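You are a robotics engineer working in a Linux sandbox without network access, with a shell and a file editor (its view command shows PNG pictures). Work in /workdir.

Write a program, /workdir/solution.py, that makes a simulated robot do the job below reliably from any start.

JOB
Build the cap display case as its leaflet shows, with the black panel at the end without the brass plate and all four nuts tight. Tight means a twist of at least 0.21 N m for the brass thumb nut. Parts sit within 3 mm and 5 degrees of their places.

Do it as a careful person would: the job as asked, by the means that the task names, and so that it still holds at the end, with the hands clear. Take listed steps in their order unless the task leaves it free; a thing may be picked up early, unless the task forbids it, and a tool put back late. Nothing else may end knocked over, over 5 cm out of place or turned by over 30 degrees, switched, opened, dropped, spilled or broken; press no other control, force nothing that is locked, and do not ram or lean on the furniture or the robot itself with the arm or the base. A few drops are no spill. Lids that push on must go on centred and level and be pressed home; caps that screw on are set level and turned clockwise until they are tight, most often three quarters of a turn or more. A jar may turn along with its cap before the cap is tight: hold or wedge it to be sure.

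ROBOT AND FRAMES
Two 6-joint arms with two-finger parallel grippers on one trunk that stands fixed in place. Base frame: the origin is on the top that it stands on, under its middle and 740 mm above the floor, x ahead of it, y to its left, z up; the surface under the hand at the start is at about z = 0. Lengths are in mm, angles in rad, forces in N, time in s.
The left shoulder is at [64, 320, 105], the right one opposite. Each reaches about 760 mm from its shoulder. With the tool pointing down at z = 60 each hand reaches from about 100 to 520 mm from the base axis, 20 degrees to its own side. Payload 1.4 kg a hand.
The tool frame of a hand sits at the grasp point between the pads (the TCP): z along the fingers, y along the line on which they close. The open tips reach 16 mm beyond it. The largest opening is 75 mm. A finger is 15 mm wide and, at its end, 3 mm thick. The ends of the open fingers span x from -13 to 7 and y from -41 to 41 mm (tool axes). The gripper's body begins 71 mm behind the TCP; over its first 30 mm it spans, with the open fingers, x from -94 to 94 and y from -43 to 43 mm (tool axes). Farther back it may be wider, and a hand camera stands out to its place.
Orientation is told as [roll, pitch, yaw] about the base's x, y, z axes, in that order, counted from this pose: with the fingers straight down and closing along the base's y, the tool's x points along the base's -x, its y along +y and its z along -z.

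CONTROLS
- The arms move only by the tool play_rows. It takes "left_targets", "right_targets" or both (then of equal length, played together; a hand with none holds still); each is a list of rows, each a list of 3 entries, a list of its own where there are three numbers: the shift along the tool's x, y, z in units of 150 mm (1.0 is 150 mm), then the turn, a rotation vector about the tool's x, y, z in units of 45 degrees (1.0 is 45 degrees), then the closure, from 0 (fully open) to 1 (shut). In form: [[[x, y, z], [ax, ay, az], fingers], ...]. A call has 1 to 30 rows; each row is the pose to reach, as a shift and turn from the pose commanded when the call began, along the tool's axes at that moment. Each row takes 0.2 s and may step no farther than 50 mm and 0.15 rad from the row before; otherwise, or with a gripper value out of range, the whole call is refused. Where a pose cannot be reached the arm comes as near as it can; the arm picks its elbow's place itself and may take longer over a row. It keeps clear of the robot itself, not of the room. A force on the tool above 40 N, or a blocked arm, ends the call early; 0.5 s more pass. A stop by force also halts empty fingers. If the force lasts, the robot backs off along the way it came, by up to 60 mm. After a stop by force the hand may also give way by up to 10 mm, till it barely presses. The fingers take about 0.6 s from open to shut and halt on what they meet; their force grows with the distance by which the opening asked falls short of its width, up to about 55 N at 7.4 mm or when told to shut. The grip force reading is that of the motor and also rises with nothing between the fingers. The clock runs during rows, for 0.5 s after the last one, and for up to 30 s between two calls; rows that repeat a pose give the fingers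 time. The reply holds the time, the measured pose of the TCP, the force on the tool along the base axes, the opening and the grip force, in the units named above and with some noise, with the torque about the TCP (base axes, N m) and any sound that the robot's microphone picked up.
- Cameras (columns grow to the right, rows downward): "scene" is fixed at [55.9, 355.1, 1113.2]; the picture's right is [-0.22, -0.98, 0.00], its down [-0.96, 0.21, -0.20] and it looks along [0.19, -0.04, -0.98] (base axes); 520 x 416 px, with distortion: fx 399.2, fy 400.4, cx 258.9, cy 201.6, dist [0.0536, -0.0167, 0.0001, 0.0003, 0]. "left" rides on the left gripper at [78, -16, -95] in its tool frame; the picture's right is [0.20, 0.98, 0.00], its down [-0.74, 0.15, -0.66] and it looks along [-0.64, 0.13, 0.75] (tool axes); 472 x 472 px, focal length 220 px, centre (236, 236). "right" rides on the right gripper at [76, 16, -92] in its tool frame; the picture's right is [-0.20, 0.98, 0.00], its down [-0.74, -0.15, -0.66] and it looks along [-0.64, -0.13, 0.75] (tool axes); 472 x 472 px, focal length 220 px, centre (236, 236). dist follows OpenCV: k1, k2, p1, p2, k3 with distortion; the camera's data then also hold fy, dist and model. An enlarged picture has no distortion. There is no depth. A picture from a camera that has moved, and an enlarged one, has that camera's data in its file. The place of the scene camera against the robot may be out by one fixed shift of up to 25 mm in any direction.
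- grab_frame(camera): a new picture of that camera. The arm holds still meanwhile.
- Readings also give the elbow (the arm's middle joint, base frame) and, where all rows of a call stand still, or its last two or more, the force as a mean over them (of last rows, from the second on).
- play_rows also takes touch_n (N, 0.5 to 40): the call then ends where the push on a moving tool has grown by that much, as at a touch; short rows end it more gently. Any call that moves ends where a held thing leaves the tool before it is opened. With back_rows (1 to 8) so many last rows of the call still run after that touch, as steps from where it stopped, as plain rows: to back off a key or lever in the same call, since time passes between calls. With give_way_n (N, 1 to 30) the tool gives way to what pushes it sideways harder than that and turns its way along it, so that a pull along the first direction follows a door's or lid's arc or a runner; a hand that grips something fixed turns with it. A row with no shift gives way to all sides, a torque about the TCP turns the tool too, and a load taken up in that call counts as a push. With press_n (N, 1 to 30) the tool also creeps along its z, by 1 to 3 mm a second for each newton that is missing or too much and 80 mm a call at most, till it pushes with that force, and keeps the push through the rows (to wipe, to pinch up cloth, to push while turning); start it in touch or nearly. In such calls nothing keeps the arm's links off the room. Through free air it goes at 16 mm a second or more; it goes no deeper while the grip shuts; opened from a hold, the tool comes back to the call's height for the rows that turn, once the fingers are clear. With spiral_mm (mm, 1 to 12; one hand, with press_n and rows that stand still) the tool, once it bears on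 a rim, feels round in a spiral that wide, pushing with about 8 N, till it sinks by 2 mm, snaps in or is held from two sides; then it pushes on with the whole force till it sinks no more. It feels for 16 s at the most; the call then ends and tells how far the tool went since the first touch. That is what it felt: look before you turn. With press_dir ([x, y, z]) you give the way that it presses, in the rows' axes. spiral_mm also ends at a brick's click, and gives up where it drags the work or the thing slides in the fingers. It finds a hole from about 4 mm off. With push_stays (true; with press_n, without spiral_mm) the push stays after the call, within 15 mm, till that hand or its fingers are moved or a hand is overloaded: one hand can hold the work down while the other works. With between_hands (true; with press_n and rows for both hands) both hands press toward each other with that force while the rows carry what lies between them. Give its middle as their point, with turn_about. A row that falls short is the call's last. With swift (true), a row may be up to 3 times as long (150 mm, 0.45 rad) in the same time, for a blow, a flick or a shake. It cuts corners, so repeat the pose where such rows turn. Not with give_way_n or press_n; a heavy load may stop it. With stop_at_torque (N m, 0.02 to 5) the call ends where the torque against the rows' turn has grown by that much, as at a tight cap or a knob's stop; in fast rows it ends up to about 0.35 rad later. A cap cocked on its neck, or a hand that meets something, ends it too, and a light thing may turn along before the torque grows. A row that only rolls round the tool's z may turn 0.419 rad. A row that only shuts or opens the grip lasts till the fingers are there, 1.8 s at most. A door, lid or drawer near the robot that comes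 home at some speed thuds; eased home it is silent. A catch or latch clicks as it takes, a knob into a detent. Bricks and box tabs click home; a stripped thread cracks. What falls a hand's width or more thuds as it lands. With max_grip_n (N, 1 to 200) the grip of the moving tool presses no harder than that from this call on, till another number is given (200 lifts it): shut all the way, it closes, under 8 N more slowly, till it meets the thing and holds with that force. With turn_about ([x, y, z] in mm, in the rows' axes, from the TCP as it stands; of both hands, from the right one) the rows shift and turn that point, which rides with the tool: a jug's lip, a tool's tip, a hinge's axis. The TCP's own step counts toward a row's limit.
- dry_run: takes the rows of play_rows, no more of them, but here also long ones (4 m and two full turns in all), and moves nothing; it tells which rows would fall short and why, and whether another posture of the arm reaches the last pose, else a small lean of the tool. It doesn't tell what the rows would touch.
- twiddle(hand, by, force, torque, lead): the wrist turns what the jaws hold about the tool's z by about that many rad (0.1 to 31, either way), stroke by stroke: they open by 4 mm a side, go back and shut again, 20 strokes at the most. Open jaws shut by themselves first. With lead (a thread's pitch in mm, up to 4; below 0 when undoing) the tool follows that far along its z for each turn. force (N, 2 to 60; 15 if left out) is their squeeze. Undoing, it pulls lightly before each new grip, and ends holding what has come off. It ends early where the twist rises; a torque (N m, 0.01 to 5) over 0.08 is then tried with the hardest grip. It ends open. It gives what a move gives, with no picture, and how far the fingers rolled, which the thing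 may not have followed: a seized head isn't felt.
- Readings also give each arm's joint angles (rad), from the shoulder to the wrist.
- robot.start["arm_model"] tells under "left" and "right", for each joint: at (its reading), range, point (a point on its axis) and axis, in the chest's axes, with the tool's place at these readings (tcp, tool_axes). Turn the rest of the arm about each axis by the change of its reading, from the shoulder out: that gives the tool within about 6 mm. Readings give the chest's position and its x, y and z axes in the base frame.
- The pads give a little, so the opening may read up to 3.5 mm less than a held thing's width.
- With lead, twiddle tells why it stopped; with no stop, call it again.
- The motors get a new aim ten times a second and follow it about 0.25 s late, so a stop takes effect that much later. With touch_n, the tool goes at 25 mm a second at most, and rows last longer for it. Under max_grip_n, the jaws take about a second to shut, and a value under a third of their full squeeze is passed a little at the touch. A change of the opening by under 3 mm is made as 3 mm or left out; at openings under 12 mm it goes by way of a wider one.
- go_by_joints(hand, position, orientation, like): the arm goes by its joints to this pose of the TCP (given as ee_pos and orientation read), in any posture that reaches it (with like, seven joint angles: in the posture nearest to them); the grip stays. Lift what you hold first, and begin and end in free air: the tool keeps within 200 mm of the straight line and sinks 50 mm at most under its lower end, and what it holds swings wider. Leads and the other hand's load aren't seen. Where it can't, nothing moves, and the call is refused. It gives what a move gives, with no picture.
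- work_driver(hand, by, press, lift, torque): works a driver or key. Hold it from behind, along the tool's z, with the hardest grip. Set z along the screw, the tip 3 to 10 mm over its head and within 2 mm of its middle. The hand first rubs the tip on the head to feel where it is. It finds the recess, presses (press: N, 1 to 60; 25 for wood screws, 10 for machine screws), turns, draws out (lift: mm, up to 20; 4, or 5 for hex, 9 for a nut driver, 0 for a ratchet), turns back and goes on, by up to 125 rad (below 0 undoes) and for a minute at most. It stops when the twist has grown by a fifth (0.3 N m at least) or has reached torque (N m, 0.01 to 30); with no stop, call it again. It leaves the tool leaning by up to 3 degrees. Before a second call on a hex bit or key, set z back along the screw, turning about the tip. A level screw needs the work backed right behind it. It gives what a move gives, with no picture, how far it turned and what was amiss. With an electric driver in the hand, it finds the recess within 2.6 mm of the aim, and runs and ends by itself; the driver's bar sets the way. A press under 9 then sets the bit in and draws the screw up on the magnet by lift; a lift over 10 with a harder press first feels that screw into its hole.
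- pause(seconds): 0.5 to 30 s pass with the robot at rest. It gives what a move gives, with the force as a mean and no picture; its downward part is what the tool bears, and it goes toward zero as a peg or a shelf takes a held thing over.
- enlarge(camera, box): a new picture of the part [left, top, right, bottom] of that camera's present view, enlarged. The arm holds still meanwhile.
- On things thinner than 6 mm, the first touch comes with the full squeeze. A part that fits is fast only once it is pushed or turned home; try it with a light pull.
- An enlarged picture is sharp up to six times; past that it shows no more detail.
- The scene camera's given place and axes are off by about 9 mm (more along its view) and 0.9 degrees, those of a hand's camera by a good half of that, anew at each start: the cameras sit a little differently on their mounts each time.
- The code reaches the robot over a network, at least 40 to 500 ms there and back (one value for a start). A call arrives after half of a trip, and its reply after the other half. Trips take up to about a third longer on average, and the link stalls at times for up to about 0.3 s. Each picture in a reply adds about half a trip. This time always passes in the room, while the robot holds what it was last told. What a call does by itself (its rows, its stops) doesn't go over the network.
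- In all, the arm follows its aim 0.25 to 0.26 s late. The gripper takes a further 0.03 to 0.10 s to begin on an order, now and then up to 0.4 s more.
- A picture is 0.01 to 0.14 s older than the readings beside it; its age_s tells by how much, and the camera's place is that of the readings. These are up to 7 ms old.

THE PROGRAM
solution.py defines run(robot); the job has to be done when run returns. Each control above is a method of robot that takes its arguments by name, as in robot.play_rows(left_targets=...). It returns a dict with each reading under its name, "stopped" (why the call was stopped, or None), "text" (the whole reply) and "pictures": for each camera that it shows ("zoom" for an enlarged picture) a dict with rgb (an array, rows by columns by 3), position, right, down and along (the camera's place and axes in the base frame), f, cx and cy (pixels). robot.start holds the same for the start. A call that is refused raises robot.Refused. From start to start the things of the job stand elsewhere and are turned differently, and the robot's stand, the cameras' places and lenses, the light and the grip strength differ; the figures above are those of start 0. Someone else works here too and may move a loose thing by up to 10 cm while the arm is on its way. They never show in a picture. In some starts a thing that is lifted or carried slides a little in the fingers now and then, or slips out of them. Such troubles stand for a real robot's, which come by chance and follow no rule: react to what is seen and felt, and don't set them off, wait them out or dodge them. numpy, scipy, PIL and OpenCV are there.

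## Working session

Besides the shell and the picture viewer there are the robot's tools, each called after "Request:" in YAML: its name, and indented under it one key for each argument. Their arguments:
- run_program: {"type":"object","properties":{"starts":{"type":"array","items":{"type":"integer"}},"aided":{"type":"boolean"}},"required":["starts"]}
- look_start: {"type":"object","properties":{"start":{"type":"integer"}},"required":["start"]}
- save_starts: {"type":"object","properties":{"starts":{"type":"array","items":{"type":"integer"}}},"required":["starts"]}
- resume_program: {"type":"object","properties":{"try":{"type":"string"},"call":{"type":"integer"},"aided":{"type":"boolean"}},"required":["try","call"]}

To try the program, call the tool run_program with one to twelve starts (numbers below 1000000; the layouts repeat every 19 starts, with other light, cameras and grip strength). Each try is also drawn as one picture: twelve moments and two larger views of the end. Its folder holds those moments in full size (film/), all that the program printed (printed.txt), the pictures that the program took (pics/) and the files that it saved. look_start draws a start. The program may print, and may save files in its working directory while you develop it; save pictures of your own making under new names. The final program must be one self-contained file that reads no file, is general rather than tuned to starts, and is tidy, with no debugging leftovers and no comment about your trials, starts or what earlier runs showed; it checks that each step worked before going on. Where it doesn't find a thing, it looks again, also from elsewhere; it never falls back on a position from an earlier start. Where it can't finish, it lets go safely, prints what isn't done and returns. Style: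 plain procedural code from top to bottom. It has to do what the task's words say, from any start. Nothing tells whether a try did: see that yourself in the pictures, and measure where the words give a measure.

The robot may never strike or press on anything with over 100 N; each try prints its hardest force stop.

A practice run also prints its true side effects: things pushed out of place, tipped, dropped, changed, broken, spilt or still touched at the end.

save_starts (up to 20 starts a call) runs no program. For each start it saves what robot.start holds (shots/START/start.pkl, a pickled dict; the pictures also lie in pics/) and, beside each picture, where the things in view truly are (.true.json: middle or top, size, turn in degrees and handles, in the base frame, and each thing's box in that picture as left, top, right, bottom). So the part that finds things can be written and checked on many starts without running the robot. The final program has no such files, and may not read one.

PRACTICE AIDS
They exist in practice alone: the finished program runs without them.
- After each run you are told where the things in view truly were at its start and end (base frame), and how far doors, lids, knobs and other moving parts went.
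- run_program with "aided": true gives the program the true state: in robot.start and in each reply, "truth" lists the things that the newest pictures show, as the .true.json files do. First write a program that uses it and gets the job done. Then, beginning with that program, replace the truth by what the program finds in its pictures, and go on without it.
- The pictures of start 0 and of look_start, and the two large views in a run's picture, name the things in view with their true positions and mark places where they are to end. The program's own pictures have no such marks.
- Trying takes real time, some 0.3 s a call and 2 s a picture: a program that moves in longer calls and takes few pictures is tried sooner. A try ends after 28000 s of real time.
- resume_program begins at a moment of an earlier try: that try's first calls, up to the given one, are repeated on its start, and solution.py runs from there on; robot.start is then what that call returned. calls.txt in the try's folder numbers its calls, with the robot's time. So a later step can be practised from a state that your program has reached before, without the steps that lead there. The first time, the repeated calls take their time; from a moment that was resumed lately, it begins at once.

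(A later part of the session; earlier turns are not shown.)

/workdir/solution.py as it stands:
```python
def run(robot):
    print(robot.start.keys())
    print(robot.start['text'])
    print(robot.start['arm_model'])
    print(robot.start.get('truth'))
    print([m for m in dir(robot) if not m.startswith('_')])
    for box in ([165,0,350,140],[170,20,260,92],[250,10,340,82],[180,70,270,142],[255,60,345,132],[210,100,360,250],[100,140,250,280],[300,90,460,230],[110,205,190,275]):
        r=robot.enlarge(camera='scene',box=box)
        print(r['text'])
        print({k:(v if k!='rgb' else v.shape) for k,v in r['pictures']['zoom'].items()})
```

View /workdir/tmp/a.png

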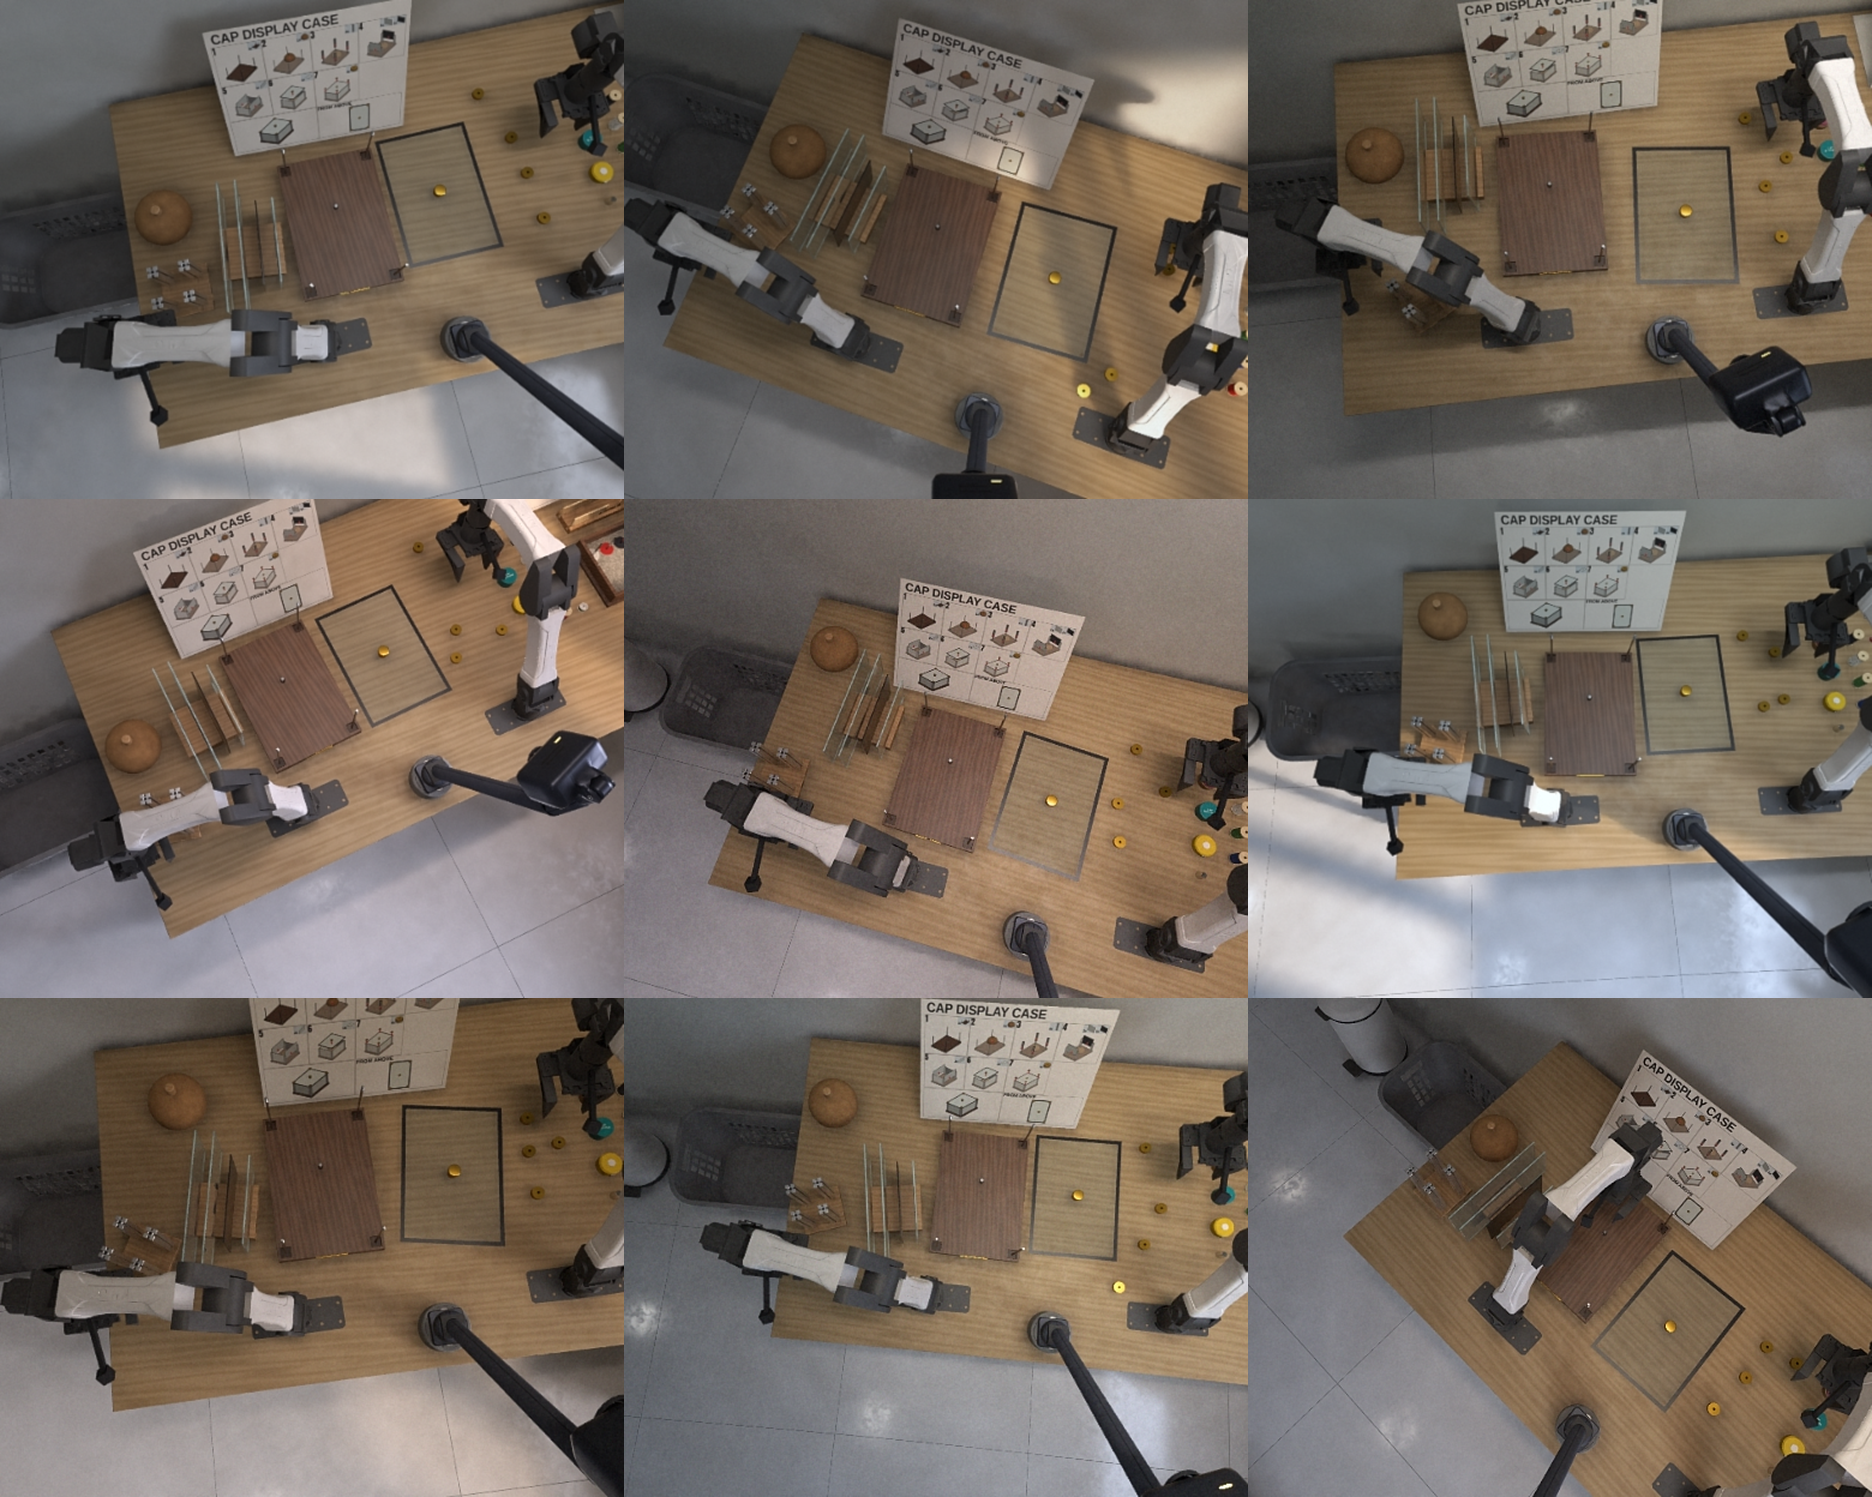

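View /workdir/tmp/b.png

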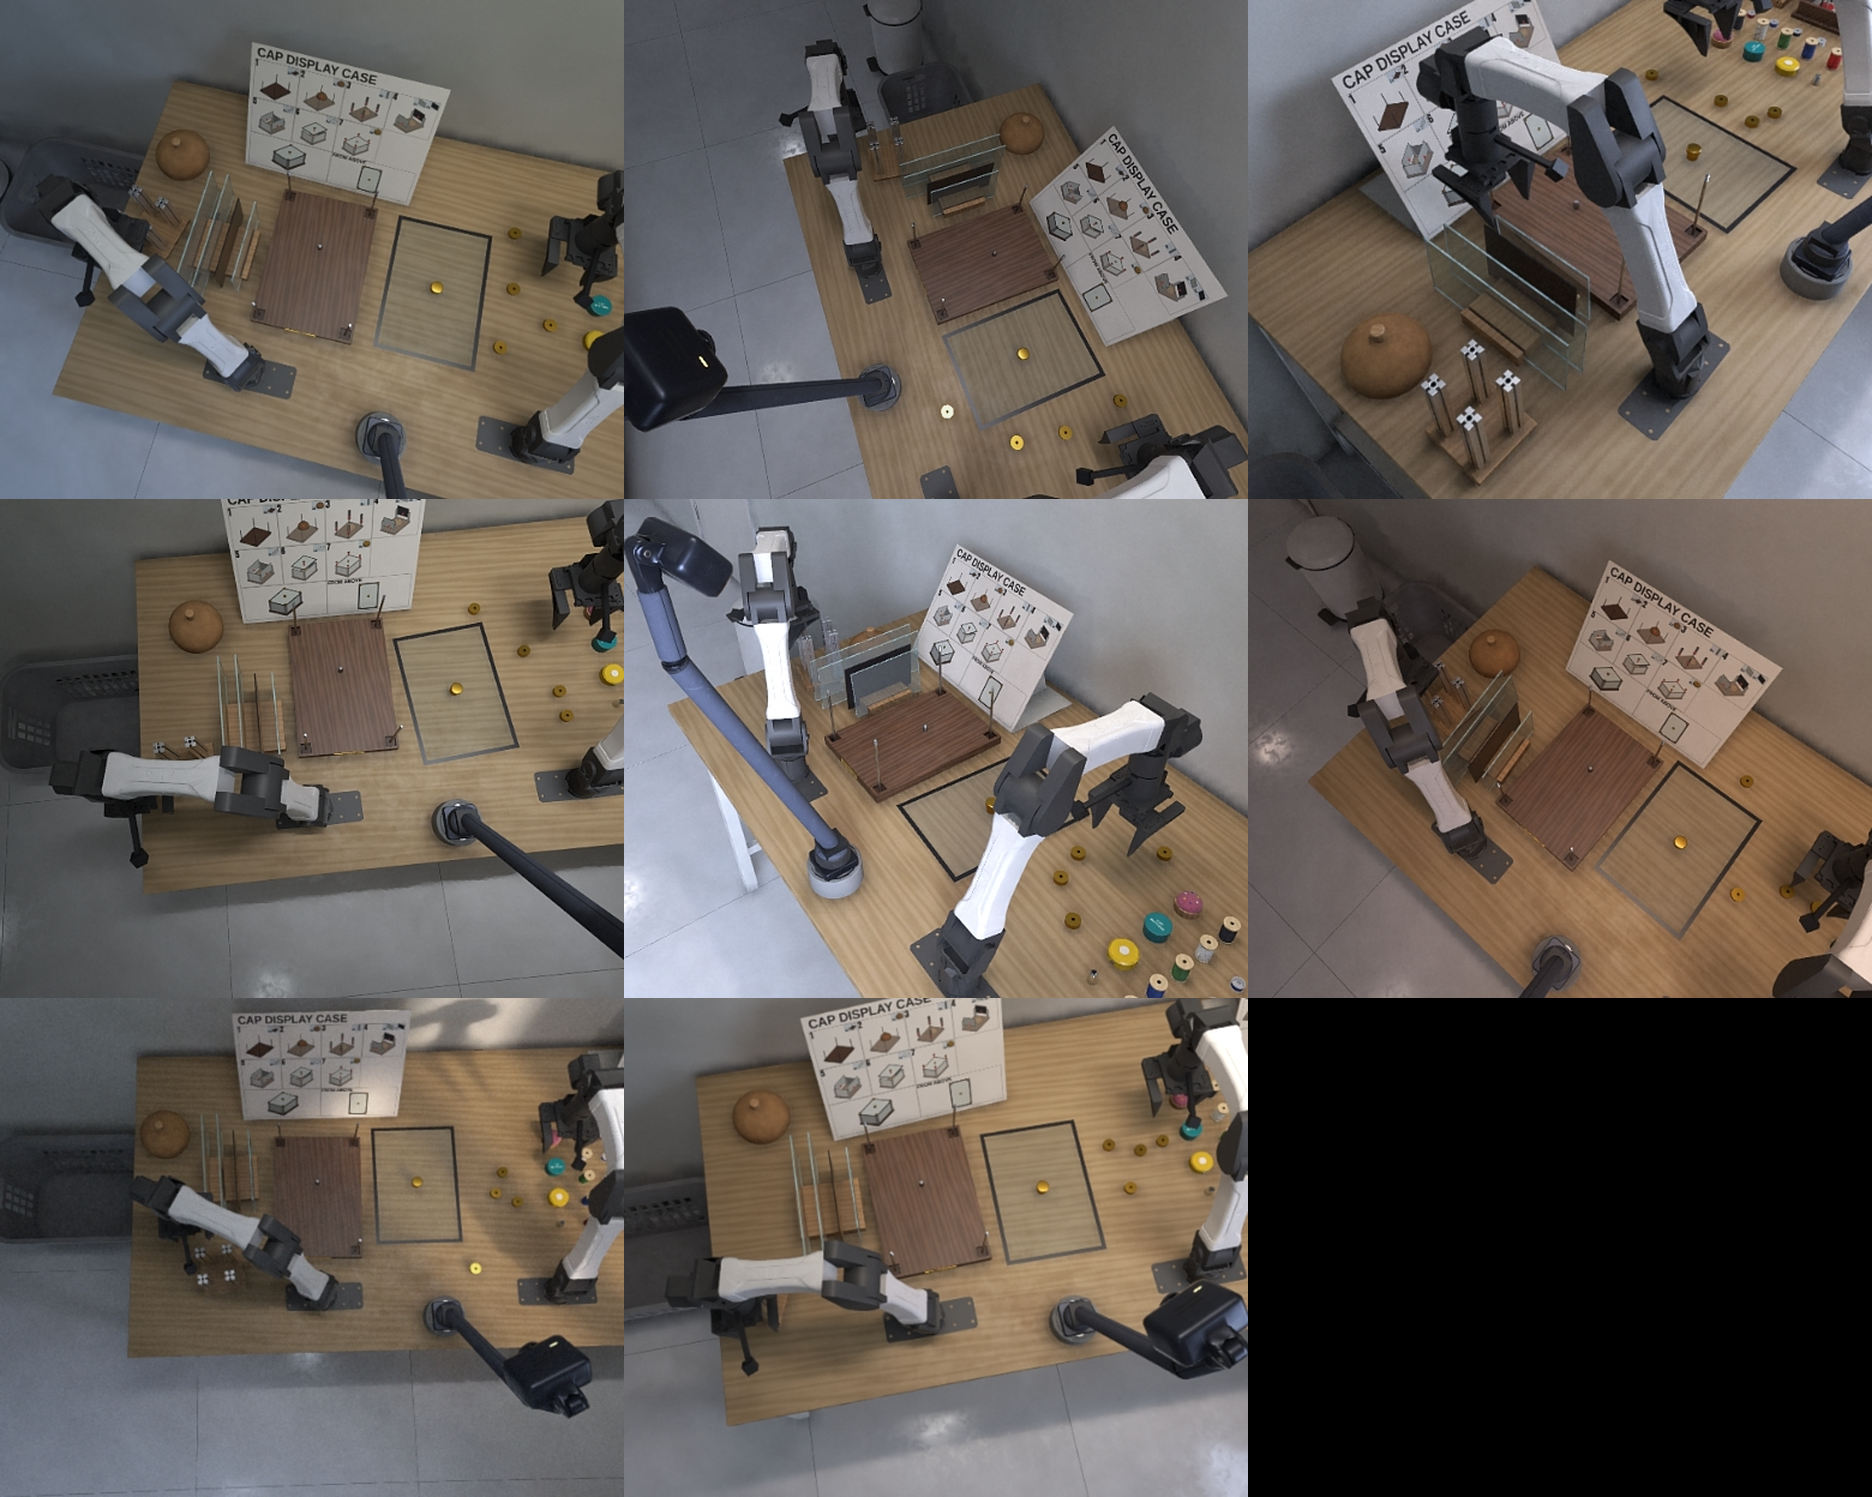

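```bash
cd /workdir; cat > kin0.py <<'E'
import pickle,numpy as np
from scipy.spatial.transform import Rotation as Ro
np.set_printoptions(precision=2,suppress=True,linewidth=200)
def zero(m):
    at=np.array(m['at']);P=np.array(m['point']);A=np.array(m['axis'])
    q0=np.array([0,0,0,np.pi/2,np.pi/2,np.pi/2,0])
    R=np.eye(3);t=np.zeros(3);out=[]
    for i in (0,1,3,4,5,6):
        a=A[i]/np.linalg.norm(A[i])
        out.append((R@P[i]+t,R@a))
        Ri=Ro.from_rotvec(a*(q0[i]-at[i])).as_matrix()
        t=t+R@(P[i]-Ri@P[i]);R=R@Ri
    return out,R@np.array(m['tcp'])+t,R@np.array(m['tool_axes']).T
for s in (0,1,8,11):
    st=pickle.load(open(f'shots/{s}/start.pkl','rb'))
    for h in('left','right'):
        o,t,R=zero(st['arm_model'][h])
        print(s,h,st['arm_model'][h]['range'][0],st['arm_model'][h]['range'][4])
        print(np.array([p for p,a in o]).ravel(),t);print(np.array([a for p,a in o]).ravel(),R.ravel())
E
python3 kin0.py; python3 -c "import numba" ; python3 -c "import mujoco"; pip list 2>/dev/null
```

```text
0 left [-2.58309, 3.01942] [-1.53589, 1.53589]
[ 60.   300.   -40.9   80.04 299.94  -0.    79.94 299.97 264.05 324.95 299.98 324.03 364.51 300.01 250.   324.94 299.97 214.72] [280.87 300.04  83.7 ]
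[ 0.  0. -1. -0.  1.  0. -0.  1. -0. -0.  1. -0.  1.  0. -0.  0.  0.  1.] [-1.  0. -0.  0.  1. -0.  0.  0. -1.]
0 right [-2.58309, 3.01942] [-1.53589, 1.53589]
[  60.   -300.    -40.9    80.   -299.94    0.     80.   -300.    264.03  325.01 -300.01  324.02  364.53 -299.96  249.97  324.97 -299.98  214.68] [ 280.91 -300.03   83.73]
[ 0.  0.  1.  0.  1.  0.  0.  1. -0.  0.  1.  0. -1.  0.  0. -0. -0. -1.] [-1. -0. -0. -0.  1. -0.  0.  0. -1.]
1 left [-2.58309, 3.01942] [-1.53589, 1.53589]
[ 60.   300.   -40.9   80.04 299.96   0.    79.97 299.97 264.04 325.04 300.01 323.97 364.5  300.01 250.   324.95 299.99 214.74] [280.9  300.05  83.68]
[ 0.  0. -1.  0.  1.  0.  0.  1.  0.  0.  1. -0.  1. -0. -0.  0. -0.  1.] [-1. -0. -0. -0.  1.  0.  0.  0. -1.]
1 right [-2.58309, 3.01942] [-1.53589, 1.53589]
[  60.   -300.    -40.9    80.   -299.94    0.     79.99 -299.96  264.08  324.98 -299.96  324.06  364.45 -300.04  250.07  324.9  -300.01  214.74] [ 280.92 -299.98   83.69]
[ 0.  0.  1. -0.  1.  0. -0.  1. -0. -0.  1.  0. -1. -0.  0. -0. -0. -1.] [-1. -0. -0. -0.  1. -0.  0. -0. -1.]
8 left [-2.58309, 3.01942] [-1.53589, 1.53589]
[ 60.   300.   -40.9   80.   299.97   0.    79.93 299.98 264.02 325.02 299.99 323.99 364.45 300.02 250.05 325.01 300.06 214.69] [280.98 300.06  83.73]
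[ 0.  0. -1. -0.  1.  0. -0.  1.  0. -0.  1.  0.  1.  0. -0. -0.  0.  1.] [-1.  0.  0.  0.  1. -0. -0. -0. -1.]
8 right [-2.58309, 3.01942] [-1.53589, 1.53589]
[  60.   -300.    -40.9    80.   -299.97    0.     79.99 -299.95  264.04  325.   -300.    324.05  364.49 -300.03  250.02  325.   -300.02  214.74] [ 280.93 -300.02   83.68]
[ 0.  0.  1. -0.  1.  0. -0.  1.  0. -0.  1.  0. -1. -0.  0. -0.  0. -1.] [-1. -0. -0. -0.  1.  0.  0.  0. -1.]
11 left [-2.58309, 3.01942] [-1.53589, 1.53589]
[ 60.   300.   -40.9   80.   299.97   0.    79.95 300.01 263.98 324.99 299.96 324.04 364.51 300.   250.05 325.02 300.   214.74] [281.01 300.02  83.7 ]
[ 0.  0. -1. -0.  1.  0. -0.  1.  0. -0.  1. -0.  1.  0. -0.  0. -0.  1.] [-1. -0. -0. -0.  1.  0.  0.  0. -1.]
11 right [-2.58309, 3.01942] [-1.53589, 1.53589]
[  60.   -300.    -40.9    80.   -299.96    0.     79.99 -299.93  264.06  324.94 -300.01  324.12  364.42 -300.01  250.12  324.99 -299.98  214.81] [ 281.   -300.01   83.76]
[ 0.  0.  1. -0.  1.  0. -0.  1.  0. -0.  1.  0. -1. -0. -0.  0. -0. -1.] [-1. -0.  0. -0.  1. -0. -0. -0. -1.]Traceback (most recent call last):
  File "<string>", line 1, in <module>
    import numba
ModuleNotFoundError: No module named 'numba'
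```

```bash
cd /workdir; mkdir -p src; cat > src/kin.py <<'E'
import numpy as np
import cv2
from scipy.spatial.transform import Rotation
from scipy.optimize import least_squares
from scipy import ndimage

DOWN = np.diag([-1.0, 1.0, -1.0])
SIDE = {'left': 1.0, 'right': -1.0}
FORE, FORE_UP = np.hypot(245.0, 60.0), np.arctan2(60.0, 245.0)
LOW = np.array([-2.58, -1.535, 0.035, -1.535, -1.535, -2.059])
HIGH = np.array([2.58, 2.059, 3.054, 1.535, 1.535, 2.059])


def rot(v):
    return cv2.Rodrigues(np.asarray(v, float))[0]


def rotvec(R):
    return Rotation.from_matrix(R).as_rotvec()


def rx(a):
    return rot([a, 0, 0])


def ry(a):
    return rot([0, a, 0])


def rz(a):
    return rot([0, 0, a])


def pose(R=None, p=(0, 0, 0)):
    T = np.eye(4)
    if R is not None:
        T[:3, :3] = R
    T[:3, 3] = p
    return T


def inv(T):
    return pose(T[:3, :3].T, -T[:3, :3].T @ T[:3, 3])


def apply(T, P):
    return np.asarray(P, float) @ T[:3, :3].T + T[:3, 3]


def read_pose(reply, hand):
    R = Rotation.from_euler('xyz', reply[hand + '_orientation']).as_matrix() @ DOWN
    return pose(R, reply[hand + '_ee_pos'])


def read_joints(reply, hand):
    q, s = reply[hand + '_joint angles'], SIDE[hand]
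    return np.array([-s * q[0], q[1], q[3], q[4], s * (q[5] - np.pi / 2), s * q[6]])


def fk(hand, q):
    T = pose(rz(q[0]), [60, 300 * SIDE[hand], 105]) @ pose(ry(q[1]), [20, 0, 0])
    T = T @ pose(ry(q[2] - np.pi / 2), [0, 0, 264]) @ pose(ry(q[3] - np.pi / 2), [245, 0, 60])
    return T @ pose(rx(q[4]) @ rz(q[5]), [0, 0, -74]) @ pose(DOWN, [-44, 0, -166.3])


def ik(hand, T):
    W = apply(T, [-44, 0, -166.3]) - [60, 300 * SIDE[hand], 105]
    a = np.arctan2(W[1], W[0])
    pitch, e, f = Rotation.from_matrix(rz(-a) @ T[:3, :3] @ DOWN).as_euler('YXZ')
    r = np.hypot(W[0], W[1]) - 20 + 74 * np.sin(pitch)
    z = W[2] + 74 * np.cos(pitch)
    d = np.hypot(r, z)
    if not abs(264 - FORE) < d < 264 + FORE:
        return None
    b = np.arctan2(r, z) - np.arccos((264 ** 2 + d * d - FORE ** 2) / (2 * 264 * d))
    c = np.pi - np.arccos((264 ** 2 + FORE ** 2 - d * d) / (2 * 264 * FORE)) + FORE_UP
    return np.array([a, b, c, pitch - b - c + np.pi, e, f])


def margin(hand, T):
    q = ik(hand, T)
    return -1.0 if q is None else float(min((q - LOW).min(), (HIGH - q).min()))
E
python3 - <<'E'
import sys;sys.path.insert(0,'src')
from kin import *
import pickle
np.set_printoptions(precision=3,suppress=True,linewidth=200)
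for s in (0,1,3,8):
    st=pickle.load(open(f'shots/{s}/start.pkl','rb'))
    for h in SIDE:
        T=read_pose(st,h);q=read_joints(st,h)
        print(h,q,ik(h,T),(inv(T)@fk(h,q))[:3,3])
        p=st['pictures'][h]
        C=pose(np.array([p['right'],p['down'],p['along']]).T,p['position'])
        X=inv(T)@C
        print('  cam',X[:3,3],X[:3,:3].T.ravel(),p['f'],p.keys())
# min outward tilt
for z in (150,160,175,200,230,260,290,320):
  o=[]
  for r in (100,120,150,200,250,300,350,400,450,480,520,600,650):
    for t in range(0,100):
        if margin('left',pose(ry(-np.radians(t))@DOWN,[60+r,300,z]))>0.0: break
    o.append(t)
  print(z,o)
E
```

```text
left [ 1.363  0.279  1.489  1.361  0.007 -1.358] [ 1.363  0.28   1.49   1.362  0.007 -1.358] [-0.068  0.284 -0.339]
  cam [ 77.36  -16.486 -94.219] [ 0.203  0.979 -0.    -0.739  0.153 -0.656 -0.642  0.133  0.755] 219.5 dict_keys(['position', 'right', 'down', 'along', 'f', 'cx', 'cy', 'age_s', 'rgb'])
right [ 0.007  0.438  1.286  1.445  0.009 -0.01 ] [ 0.006  0.438  1.286  1.445  0.009 -0.012] [-0.168  0.133  0.002]
  cam [ 76.026  16.395 -92.764] [-0.202  0.979  0.001 -0.739 -0.152 -0.656 -0.643 -0.133  0.755] 219.5 dict_keys(['position', 'right', 'down', 'along', 'f', 'cx', 'cy', 'age_s', 'rgb'])
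left [ 1.361  0.284  1.496  1.333 -0.005 -1.358] [ 1.361  0.286  1.495  1.335 -0.005 -1.357] [-0.095  0.339 -0.254]
  cam [ 77.545 -16.042 -93.692] [ 0.203  0.979 -0.    -0.738  0.153 -0.657 -0.643  0.134  0.754] 219.5 dict_keys(['position', 'right', 'down', 'along', 'f', 'cx', 'cy', 'age_s', 'rgb'])
right [ 0.007  0.445  1.285  1.429  0.007 -0.012] [ 0.008  0.445  1.285  1.43   0.007 -0.013] [-0.263 -0.282 -0.007]
  cam [ 78.511  16.486 -95.513] [-0.202  0.979  0.    -0.739 -0.152 -0.656 -0.643 -0.133  0.755] 219.5 dict_keys(['position', 'right', 'down', 'along', 'f', 'cx', 'cy', 'age_s', 'rgb'])
left [ 1.414  0.347  1.477  1.318 -0.002 -1.408] [ 1.415  0.346  1.478  1.317 -0.002 -1.41 ] [-0.408 -0.051  0.098]
  cam [ 77.696 -16.511 -93.756] [ 0.203  0.979 -0.    -0.739  0.153 -0.657 -0.643  0.133  0.754] 219.5 dict_keys(['position', 'right', 'down', 'along', 'f', 'cx', 'cy', 'age_s', 'rgb'])
right [ 0.009  0.445  1.285  1.424  0.007 -0.01 ] [ 0.008  0.443  1.287  1.422  0.007 -0.012] [0.149 0.211 0.142]
  cam [ 77.023  16.364 -95.422] [-0.202  0.979 -0.001 -0.739 -0.153 -0.656 -0.643 -0.132  0.754] 219.5 dict_keys(['position', 'right', 'down', 'along', 'f', 'cx', 'cy', 'age_s', 'rgb'])
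left [-0.009  0.429  1.332  1.379 -0.007  0.009] [-0.008  0.428  1.334  1.378 -0.007  0.008] [-0.196 -0.17  -0.111]
  cam [ 77.512 -15.759 -94.047] [ 0.204  0.979 -0.001 -0.739  0.153 -0.656 -0.642  0.134  0.754] 219.5 dict_keys(['position', 'right', 'down', 'along', 'f', 'cx', 'cy', 'age_s', 'rgb'])
right [ 0.009  0.445  1.285  1.428  0.007 -0.009] [ 0.008  0.446  1.283  1.428  0.007 -0.01 ] [0.307 0.259 0.056]
  cam [ 78.465  15.313 -95.252] [-0.201  0.98  -0.001 -0.738 -0.153 -0.657 -0.644 -0.131  0.754] 219.5 dict_keys(['position', 'right', 'down', 'along', 'f', 'cx', 'cy', 'age_s', 'rgb'])
150 [1, 0, 0, 0, 0, 0, 1, 7, 13, 19, 27, 43, 53]
160 [6, 1, 0, 0, 0, 0, 3, 8, 15, 20, 28, 44, 55]
175 [13, 8, 3, 0, 0, 2, 6, 11, 17, 22, 30, 46, 56]
200 [23, 17, 11, 7, 6, 7, 11, 15, 21, 26, 34, 49, 59]
230 [32, 27, 21, 15, 13, 14, 17, 21, 26, 31, 38, 53, 63]
260 [39, 34, 29, 23, 21, 21, 23, 26, 32, 36, 43, 57, 67]
290 [45, 41, 36, 30, 27, 27, 29, 32, 37, 42, 48, 62, 72]
320 [99, 47, 43, 37, 34, 33, 35, 38, 43, 48, 54, 67, 76]
```

```bash
cd /workdir; cat > src/x0.py <<'E'

import pickle, time, os
np.set_printoptions(precision=2, suppress=True, linewidth=200)
CMD = {}
GRIP = {'left': 0.0, 'right': 0.0}
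LOG = []
def orient(T):
    return Rotation.from_matrix(T[:3, :3] @ DOWN).as_euler('xyz').tolist()
def row(hand, T, g=None):
    D = inv(CMD[hand]) @ T
    return [(D[:3, 3] / 150).tolist(), (rotvec(D[:3, :3]) / (np.pi / 4)).tolist(), GRIP[hand] if g is None else g]
def between(A, B, s):
    return pose(A[:3, :3] @ rot(s * rotvec(A[:3, :3].T @ B[:3, :3])), A[:3, 3] + s * (B[:3, 3] - A[:3, 3]))
def move(robot, hand, T, step=35, turn=0.12, hold=0, **kw):
    A = CMD[hand]
    n = max(1, int(np.ceil(max(np.linalg.norm(T[:3, 3] - A[:3, 3]) / step, np.linalg.norm(rotvec(A[:3, :3].T @ T[:3, :3])) / turn))))
    P = [between(A, T, (i + 1) / n) for i in range(n)] + [T] * hold
    while P:
        part, P = P[:30], P[30:]
        r = robot.play_rows(**{hand + '_targets': [row(hand, X) for X in part]}, **kw)
        CMD[hand] = part[-1]
        if r['stopped']:
            print('STOPPED', r['stopped']); break
    return r
def err(r, hand, T):
    M = read_pose(r, hand)
    return np.r_[M[:3, 3] - T[:3, 3], np.degrees(rotvec(M[:3, :3] @ T[:3, :3].T))]
def tool(p, tilt, az=0.0, roll=0.0):
    return pose(rz(np.radians(az)) @ ry(-np.radians(tilt)) @ rz(np.radians(roll)) @ DOWN, p)
def keep(tag, r):
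    LOG.append((tag, r))
def dump():
    pickle.dump(LOG, open('log.pkl', 'wb'))
E
cat > src/e1.py <<'E'
def run(robot):
    print(os.getcwd(), os.listdir('.'))
    h = 'left'
    CMD[h] = read_pose(robot.start, h)
    t0 = time.time()
    r = move(robot, h, tool([60, 660, 260], 30, 30)); print(r['text'], r.keys(), r['pictures'].keys(), time.time() - t0)
    T = tool([200, 600, 280], 35, 50)
    r = robot.go_by_joints(hand=h, position=T[:3, 3].tolist(), orientation=orient(T)); CMD[h] = T
    print(r['text'], r['pictures'].keys(), err(r, h, T), time.time() - t0)
    for T in (tool([300, 450, 280], 35, 20), tool([320, 250, 250], 25, -10), tool([350, 211, 120], 10, -15), tool([350, 211, 230], 30, -15),tool([440, 300, 230], 45, 0)):
        r = move(robot, h, T); print(err(r, h, T), r['left_ft_force'], r['t'], time.time() - t0)
        r = robot.pause(seconds=1); print('   ', err(r, h, T), r['left_ft_force'], r['t'], time.time() - t0)
        r = robot.grab_frame(camera='left'); print(r['text'], r.keys(), time.time() - t0); keep('g', r)
    for ax in range(3):
        for d in [1] * 8 + [-1] * 12:
            T = CMD[h].copy(); T[ax, 3] += d
            r = move(robot, h, T)
            print(ax, d, read_pose(r, h)[:3, 3], err(r, h, T), r['left_ft_force'], r['left_joint angles'])
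    print(time.time() - t0)
    dump()
E
cat src/kin.py src/x0.py src/e1.py > solution.py
```

```text
(no output)
```

Request:
run_program:
  starts: [0]

```text
start 0: the program ran to its end; ended at 71 s after 77 calls; force stops 0; side effects: none; picture: runs/003_start0/film.png
truly, at the start (base frame, mm): case plinth middle [320.0, 211.0, 79.0], turned -90.0 degrees; slotted post middle [209.0, 619.0, 76.0], turned -90.0 degrees; slotted post middle [273.0, 619.0, 76.0], turned -90.0 degrees; slotted post middle [209.0, 555.0, 76.0], turned -90.0 degrees; slotted post middle [273.0, 555.0, 76.0], turned -90.0 degrees; short panel middle [290.0, 363.0, 67.0], turned -5.0 degrees; back panel middle [291.0, 400.0, 67.0], turned -6.0 degrees; long panel middle [297.0, 438.0, 67.0], turned -5.0 degrees; long panel middle [301.0, 476.0, 67.0], turned -5.0 degrees; cap block middle [422.0, 610.0, 41.0], turned -149.0 degrees; case lid middle [343.0, -39.0, 14.0], turned -89.0 degrees; brass thumb nut middle [228.0, -262.0, 7.0], turned 114.0 degrees; brass thumb nut middle [343.0, -258.0, 7.0], turned 48.0 degrees; brass thumb nut middle [566.0, -202.0, 7.0], turned -19.0 degrees; brass thumb nut middle [438.0, -247.0, 7.0], turned -150.0 degrees; button tin middle [388.0, -425.0, 13.0], turned -90.0 degrees
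truly, at the end (base frame, mm): case plinth middle [320.0, 211.0, 79.0], turned -90.0 degrees; slotted post middle [209.0, 619.0, 76.0], turned -90.0 degrees; slotted post middle [273.0, 619.0, 76.0], turned -90.0 degrees; slotted post middle [209.0, 555.0, 76.0], turned -90.0 degrees; slotted post middle [273.0, 555.0, 76.0], turned -90.0 degrees; short panel middle [290.0, 363.0, 67.0], turned -5.0 degrees; back panel middle [291.0, 400.0, 67.0], turned -6.0 degrees; long panel middle [297.0, 438.0, 67.0], turned -5.0 degrees; long panel middle [301.0, 476.0, 67.0], turned -5.0 degrees; cap block middle [422.0, 610.0, 41.0], turned -149.0 degrees; case lid middle [343.0, -39.0, 14.0], turned -89.0 degrees; brass thumb nut middle [228.0, -262.0, 7.0], turned 114.0 degrees; brass thumb nut middle [343.0, -258.0, 7.0], turned 48.0 degrees; brass thumb nut middle [566.0, -202.0, 7.0], turned -19.0 degrees; brass thumb nut middle [438.0, -247.0, 7.0], turned -150.0 degrees; button tin middle [388.0, -425.0, 13.0], turned -90.0 degrees
3] [0.01, -0.094, 0.0, 1.656, 0.801, 1.574, 0.003]
2 1 [436.7 296.8 227.9] [ 0.7   0.8  -4.1   0.    0.48 -0.29] [0.4, 0.2, -0.9] [0.01, -0.094, 0.0, 1.656, 0.803, 1.574, 0.003]
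2 1 [436.7 296.6 228. ] [ 0.7   0.6  -5.    0.    0.48 -0.29] [-0.1, 0.0, -1.4] [0.01, -0.094, 0.0, 1.656, 0.803, 1.574, 0.003]
2 1 [436.6 296.4 228.8] [ 0.6   0.4  -5.2   0.    0.37 -0.29] [-0.7, 0.4, -1.2] [0.01, -0.094, 0.0, 1.653, 0.806, 1.574, 0.003]
2 1 [437.1 296.3 230.5] [ 1.1   0.3  -4.5   0.    0.31 -0.29] [-2.4, 0.7, -1.9] [0.012, -0.094, 0.0, 1.648, 0.806, 1.576, 0.005]
2 1 [436.9 296.2 231.4] [ 0.9   0.2  -4.6   0.    0.19 -0.29] [-0.9, 0.7, -1.0] [0.01, -0.094, 0.0, 1.644, 0.81, 1.576, 0.005]
2 1 [436.9 296.4 232.5] [ 0.9   0.4  -4.5   0.    0.19 -0.29] [0.6, 0.4, -0.3] [0.01, -0.094, 0.0, 1.641, 0.813, 1.574, 0.003]
2 1 [436.5 296.1 233.3] [ 0.5   0.1  -4.7   0.    0.19 -0.29] [-0.4, -0.1, -1.6] [0.012, -0.094, 0.0, 1.637, 0.817, 1.576, 0.005]
2 -1 [436.5 296.1 233.4] [ 0.5   0.1  -3.6   0.    0.19 -0.29] [-0.7, 0.6, -1.8] [0.012, -0.094, 0.0, 1.637, 0.817, 1.576, 0.005]
2 -1 [436.5 296.  233.5] [ 0.5   0.   -2.5   0.    0.19 -0.29] [0.5, 0.8, -1.1] [0.012, -0.094, 0.0, 1.637, 0.817, 1.576, 0.005]
2 -1 [436.5 296.2 233.5] [ 0.5   0.2  -1.5   0.    0.19 -0.29] [-0.1, 0.4, 0.3] [0.01, -0.094, 0.0, 1.637, 0.817, 1.574, 0.005]
2 -1 [436.5 296.3 233.5] [ 0.5   0.3  -0.5   0.    0.19 -0.23] [0.7, 0.2, 1.4] [0.01, -0.094, 0.0, 1.637, 0.817, 1.576, 0.005]
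2 -1 [436.3 296.2 232.5] [ 0.3   0.2  -0.5   0.    0.19 -0.23] [1.2, 1.0, 0.0] [0.012, -0.094, 0.0, 1.639, 0.815, 1.576, 0.005]
2 -1 [435.8 296.1 231.3] [-0.2   0.1  -0.7   0.    0.42 -0.23] [0.9, 0.8, 0.8] [0.012, -0.094, 0.0, 1.644, 0.815, 1.576, 0.005]
2 -1 [435.8 296.3 229.3] [-0.2   0.3  -1.7   0.    0.48 -0.17] [0.8, 0.9, 1.1] [0.012, -0.096, 0.0, 1.651, 0.81, 1.576, 0.005]
2 -1 [436.1 296.9 227.8] [ 0.1   0.9  -2.2   0.    0.6  -0.17] [2.1, 0.9, 0.8] [0.01, -0.096, 0.0, 1.656, 0.806, 1.576, 0.005]
2 -1 [436.1 296.5 227.6] [ 0.1   0.5  -1.4   0.    0.48 -0.23] [1.4, 0.4, 2.0] [0.012, -0.096, 0.0, 1.658, 0.803, 1.576, 0.005]
2 -1 [436.6 296.4 225.8] [ 0.6   0.4  -2.2   0.    0.6  -0.17] [0.6, -0.2, 0.7] [0.01, -0.096, 0.0, 1.665, 0.798, 1.576, 0.005]
2 -1 [436.2 296.5 225.1] [ 0.2   0.5  -1.9   0.    0.6  -0.17] [1.1, -0.4, 1.0] [0.01, -0.096, 0.0, 1.667, 0.796, 1.576, 0.005]
2 -1 [436.4 296.3 224.2] [ 0.4   0.3  -1.8   0.    0.71 -0.17] [0.7, 0.2, 1.3] [0.01, -0.096, 0.0, 1.67, 0.792, 1.576, 0.005]
20.016258239746094
```

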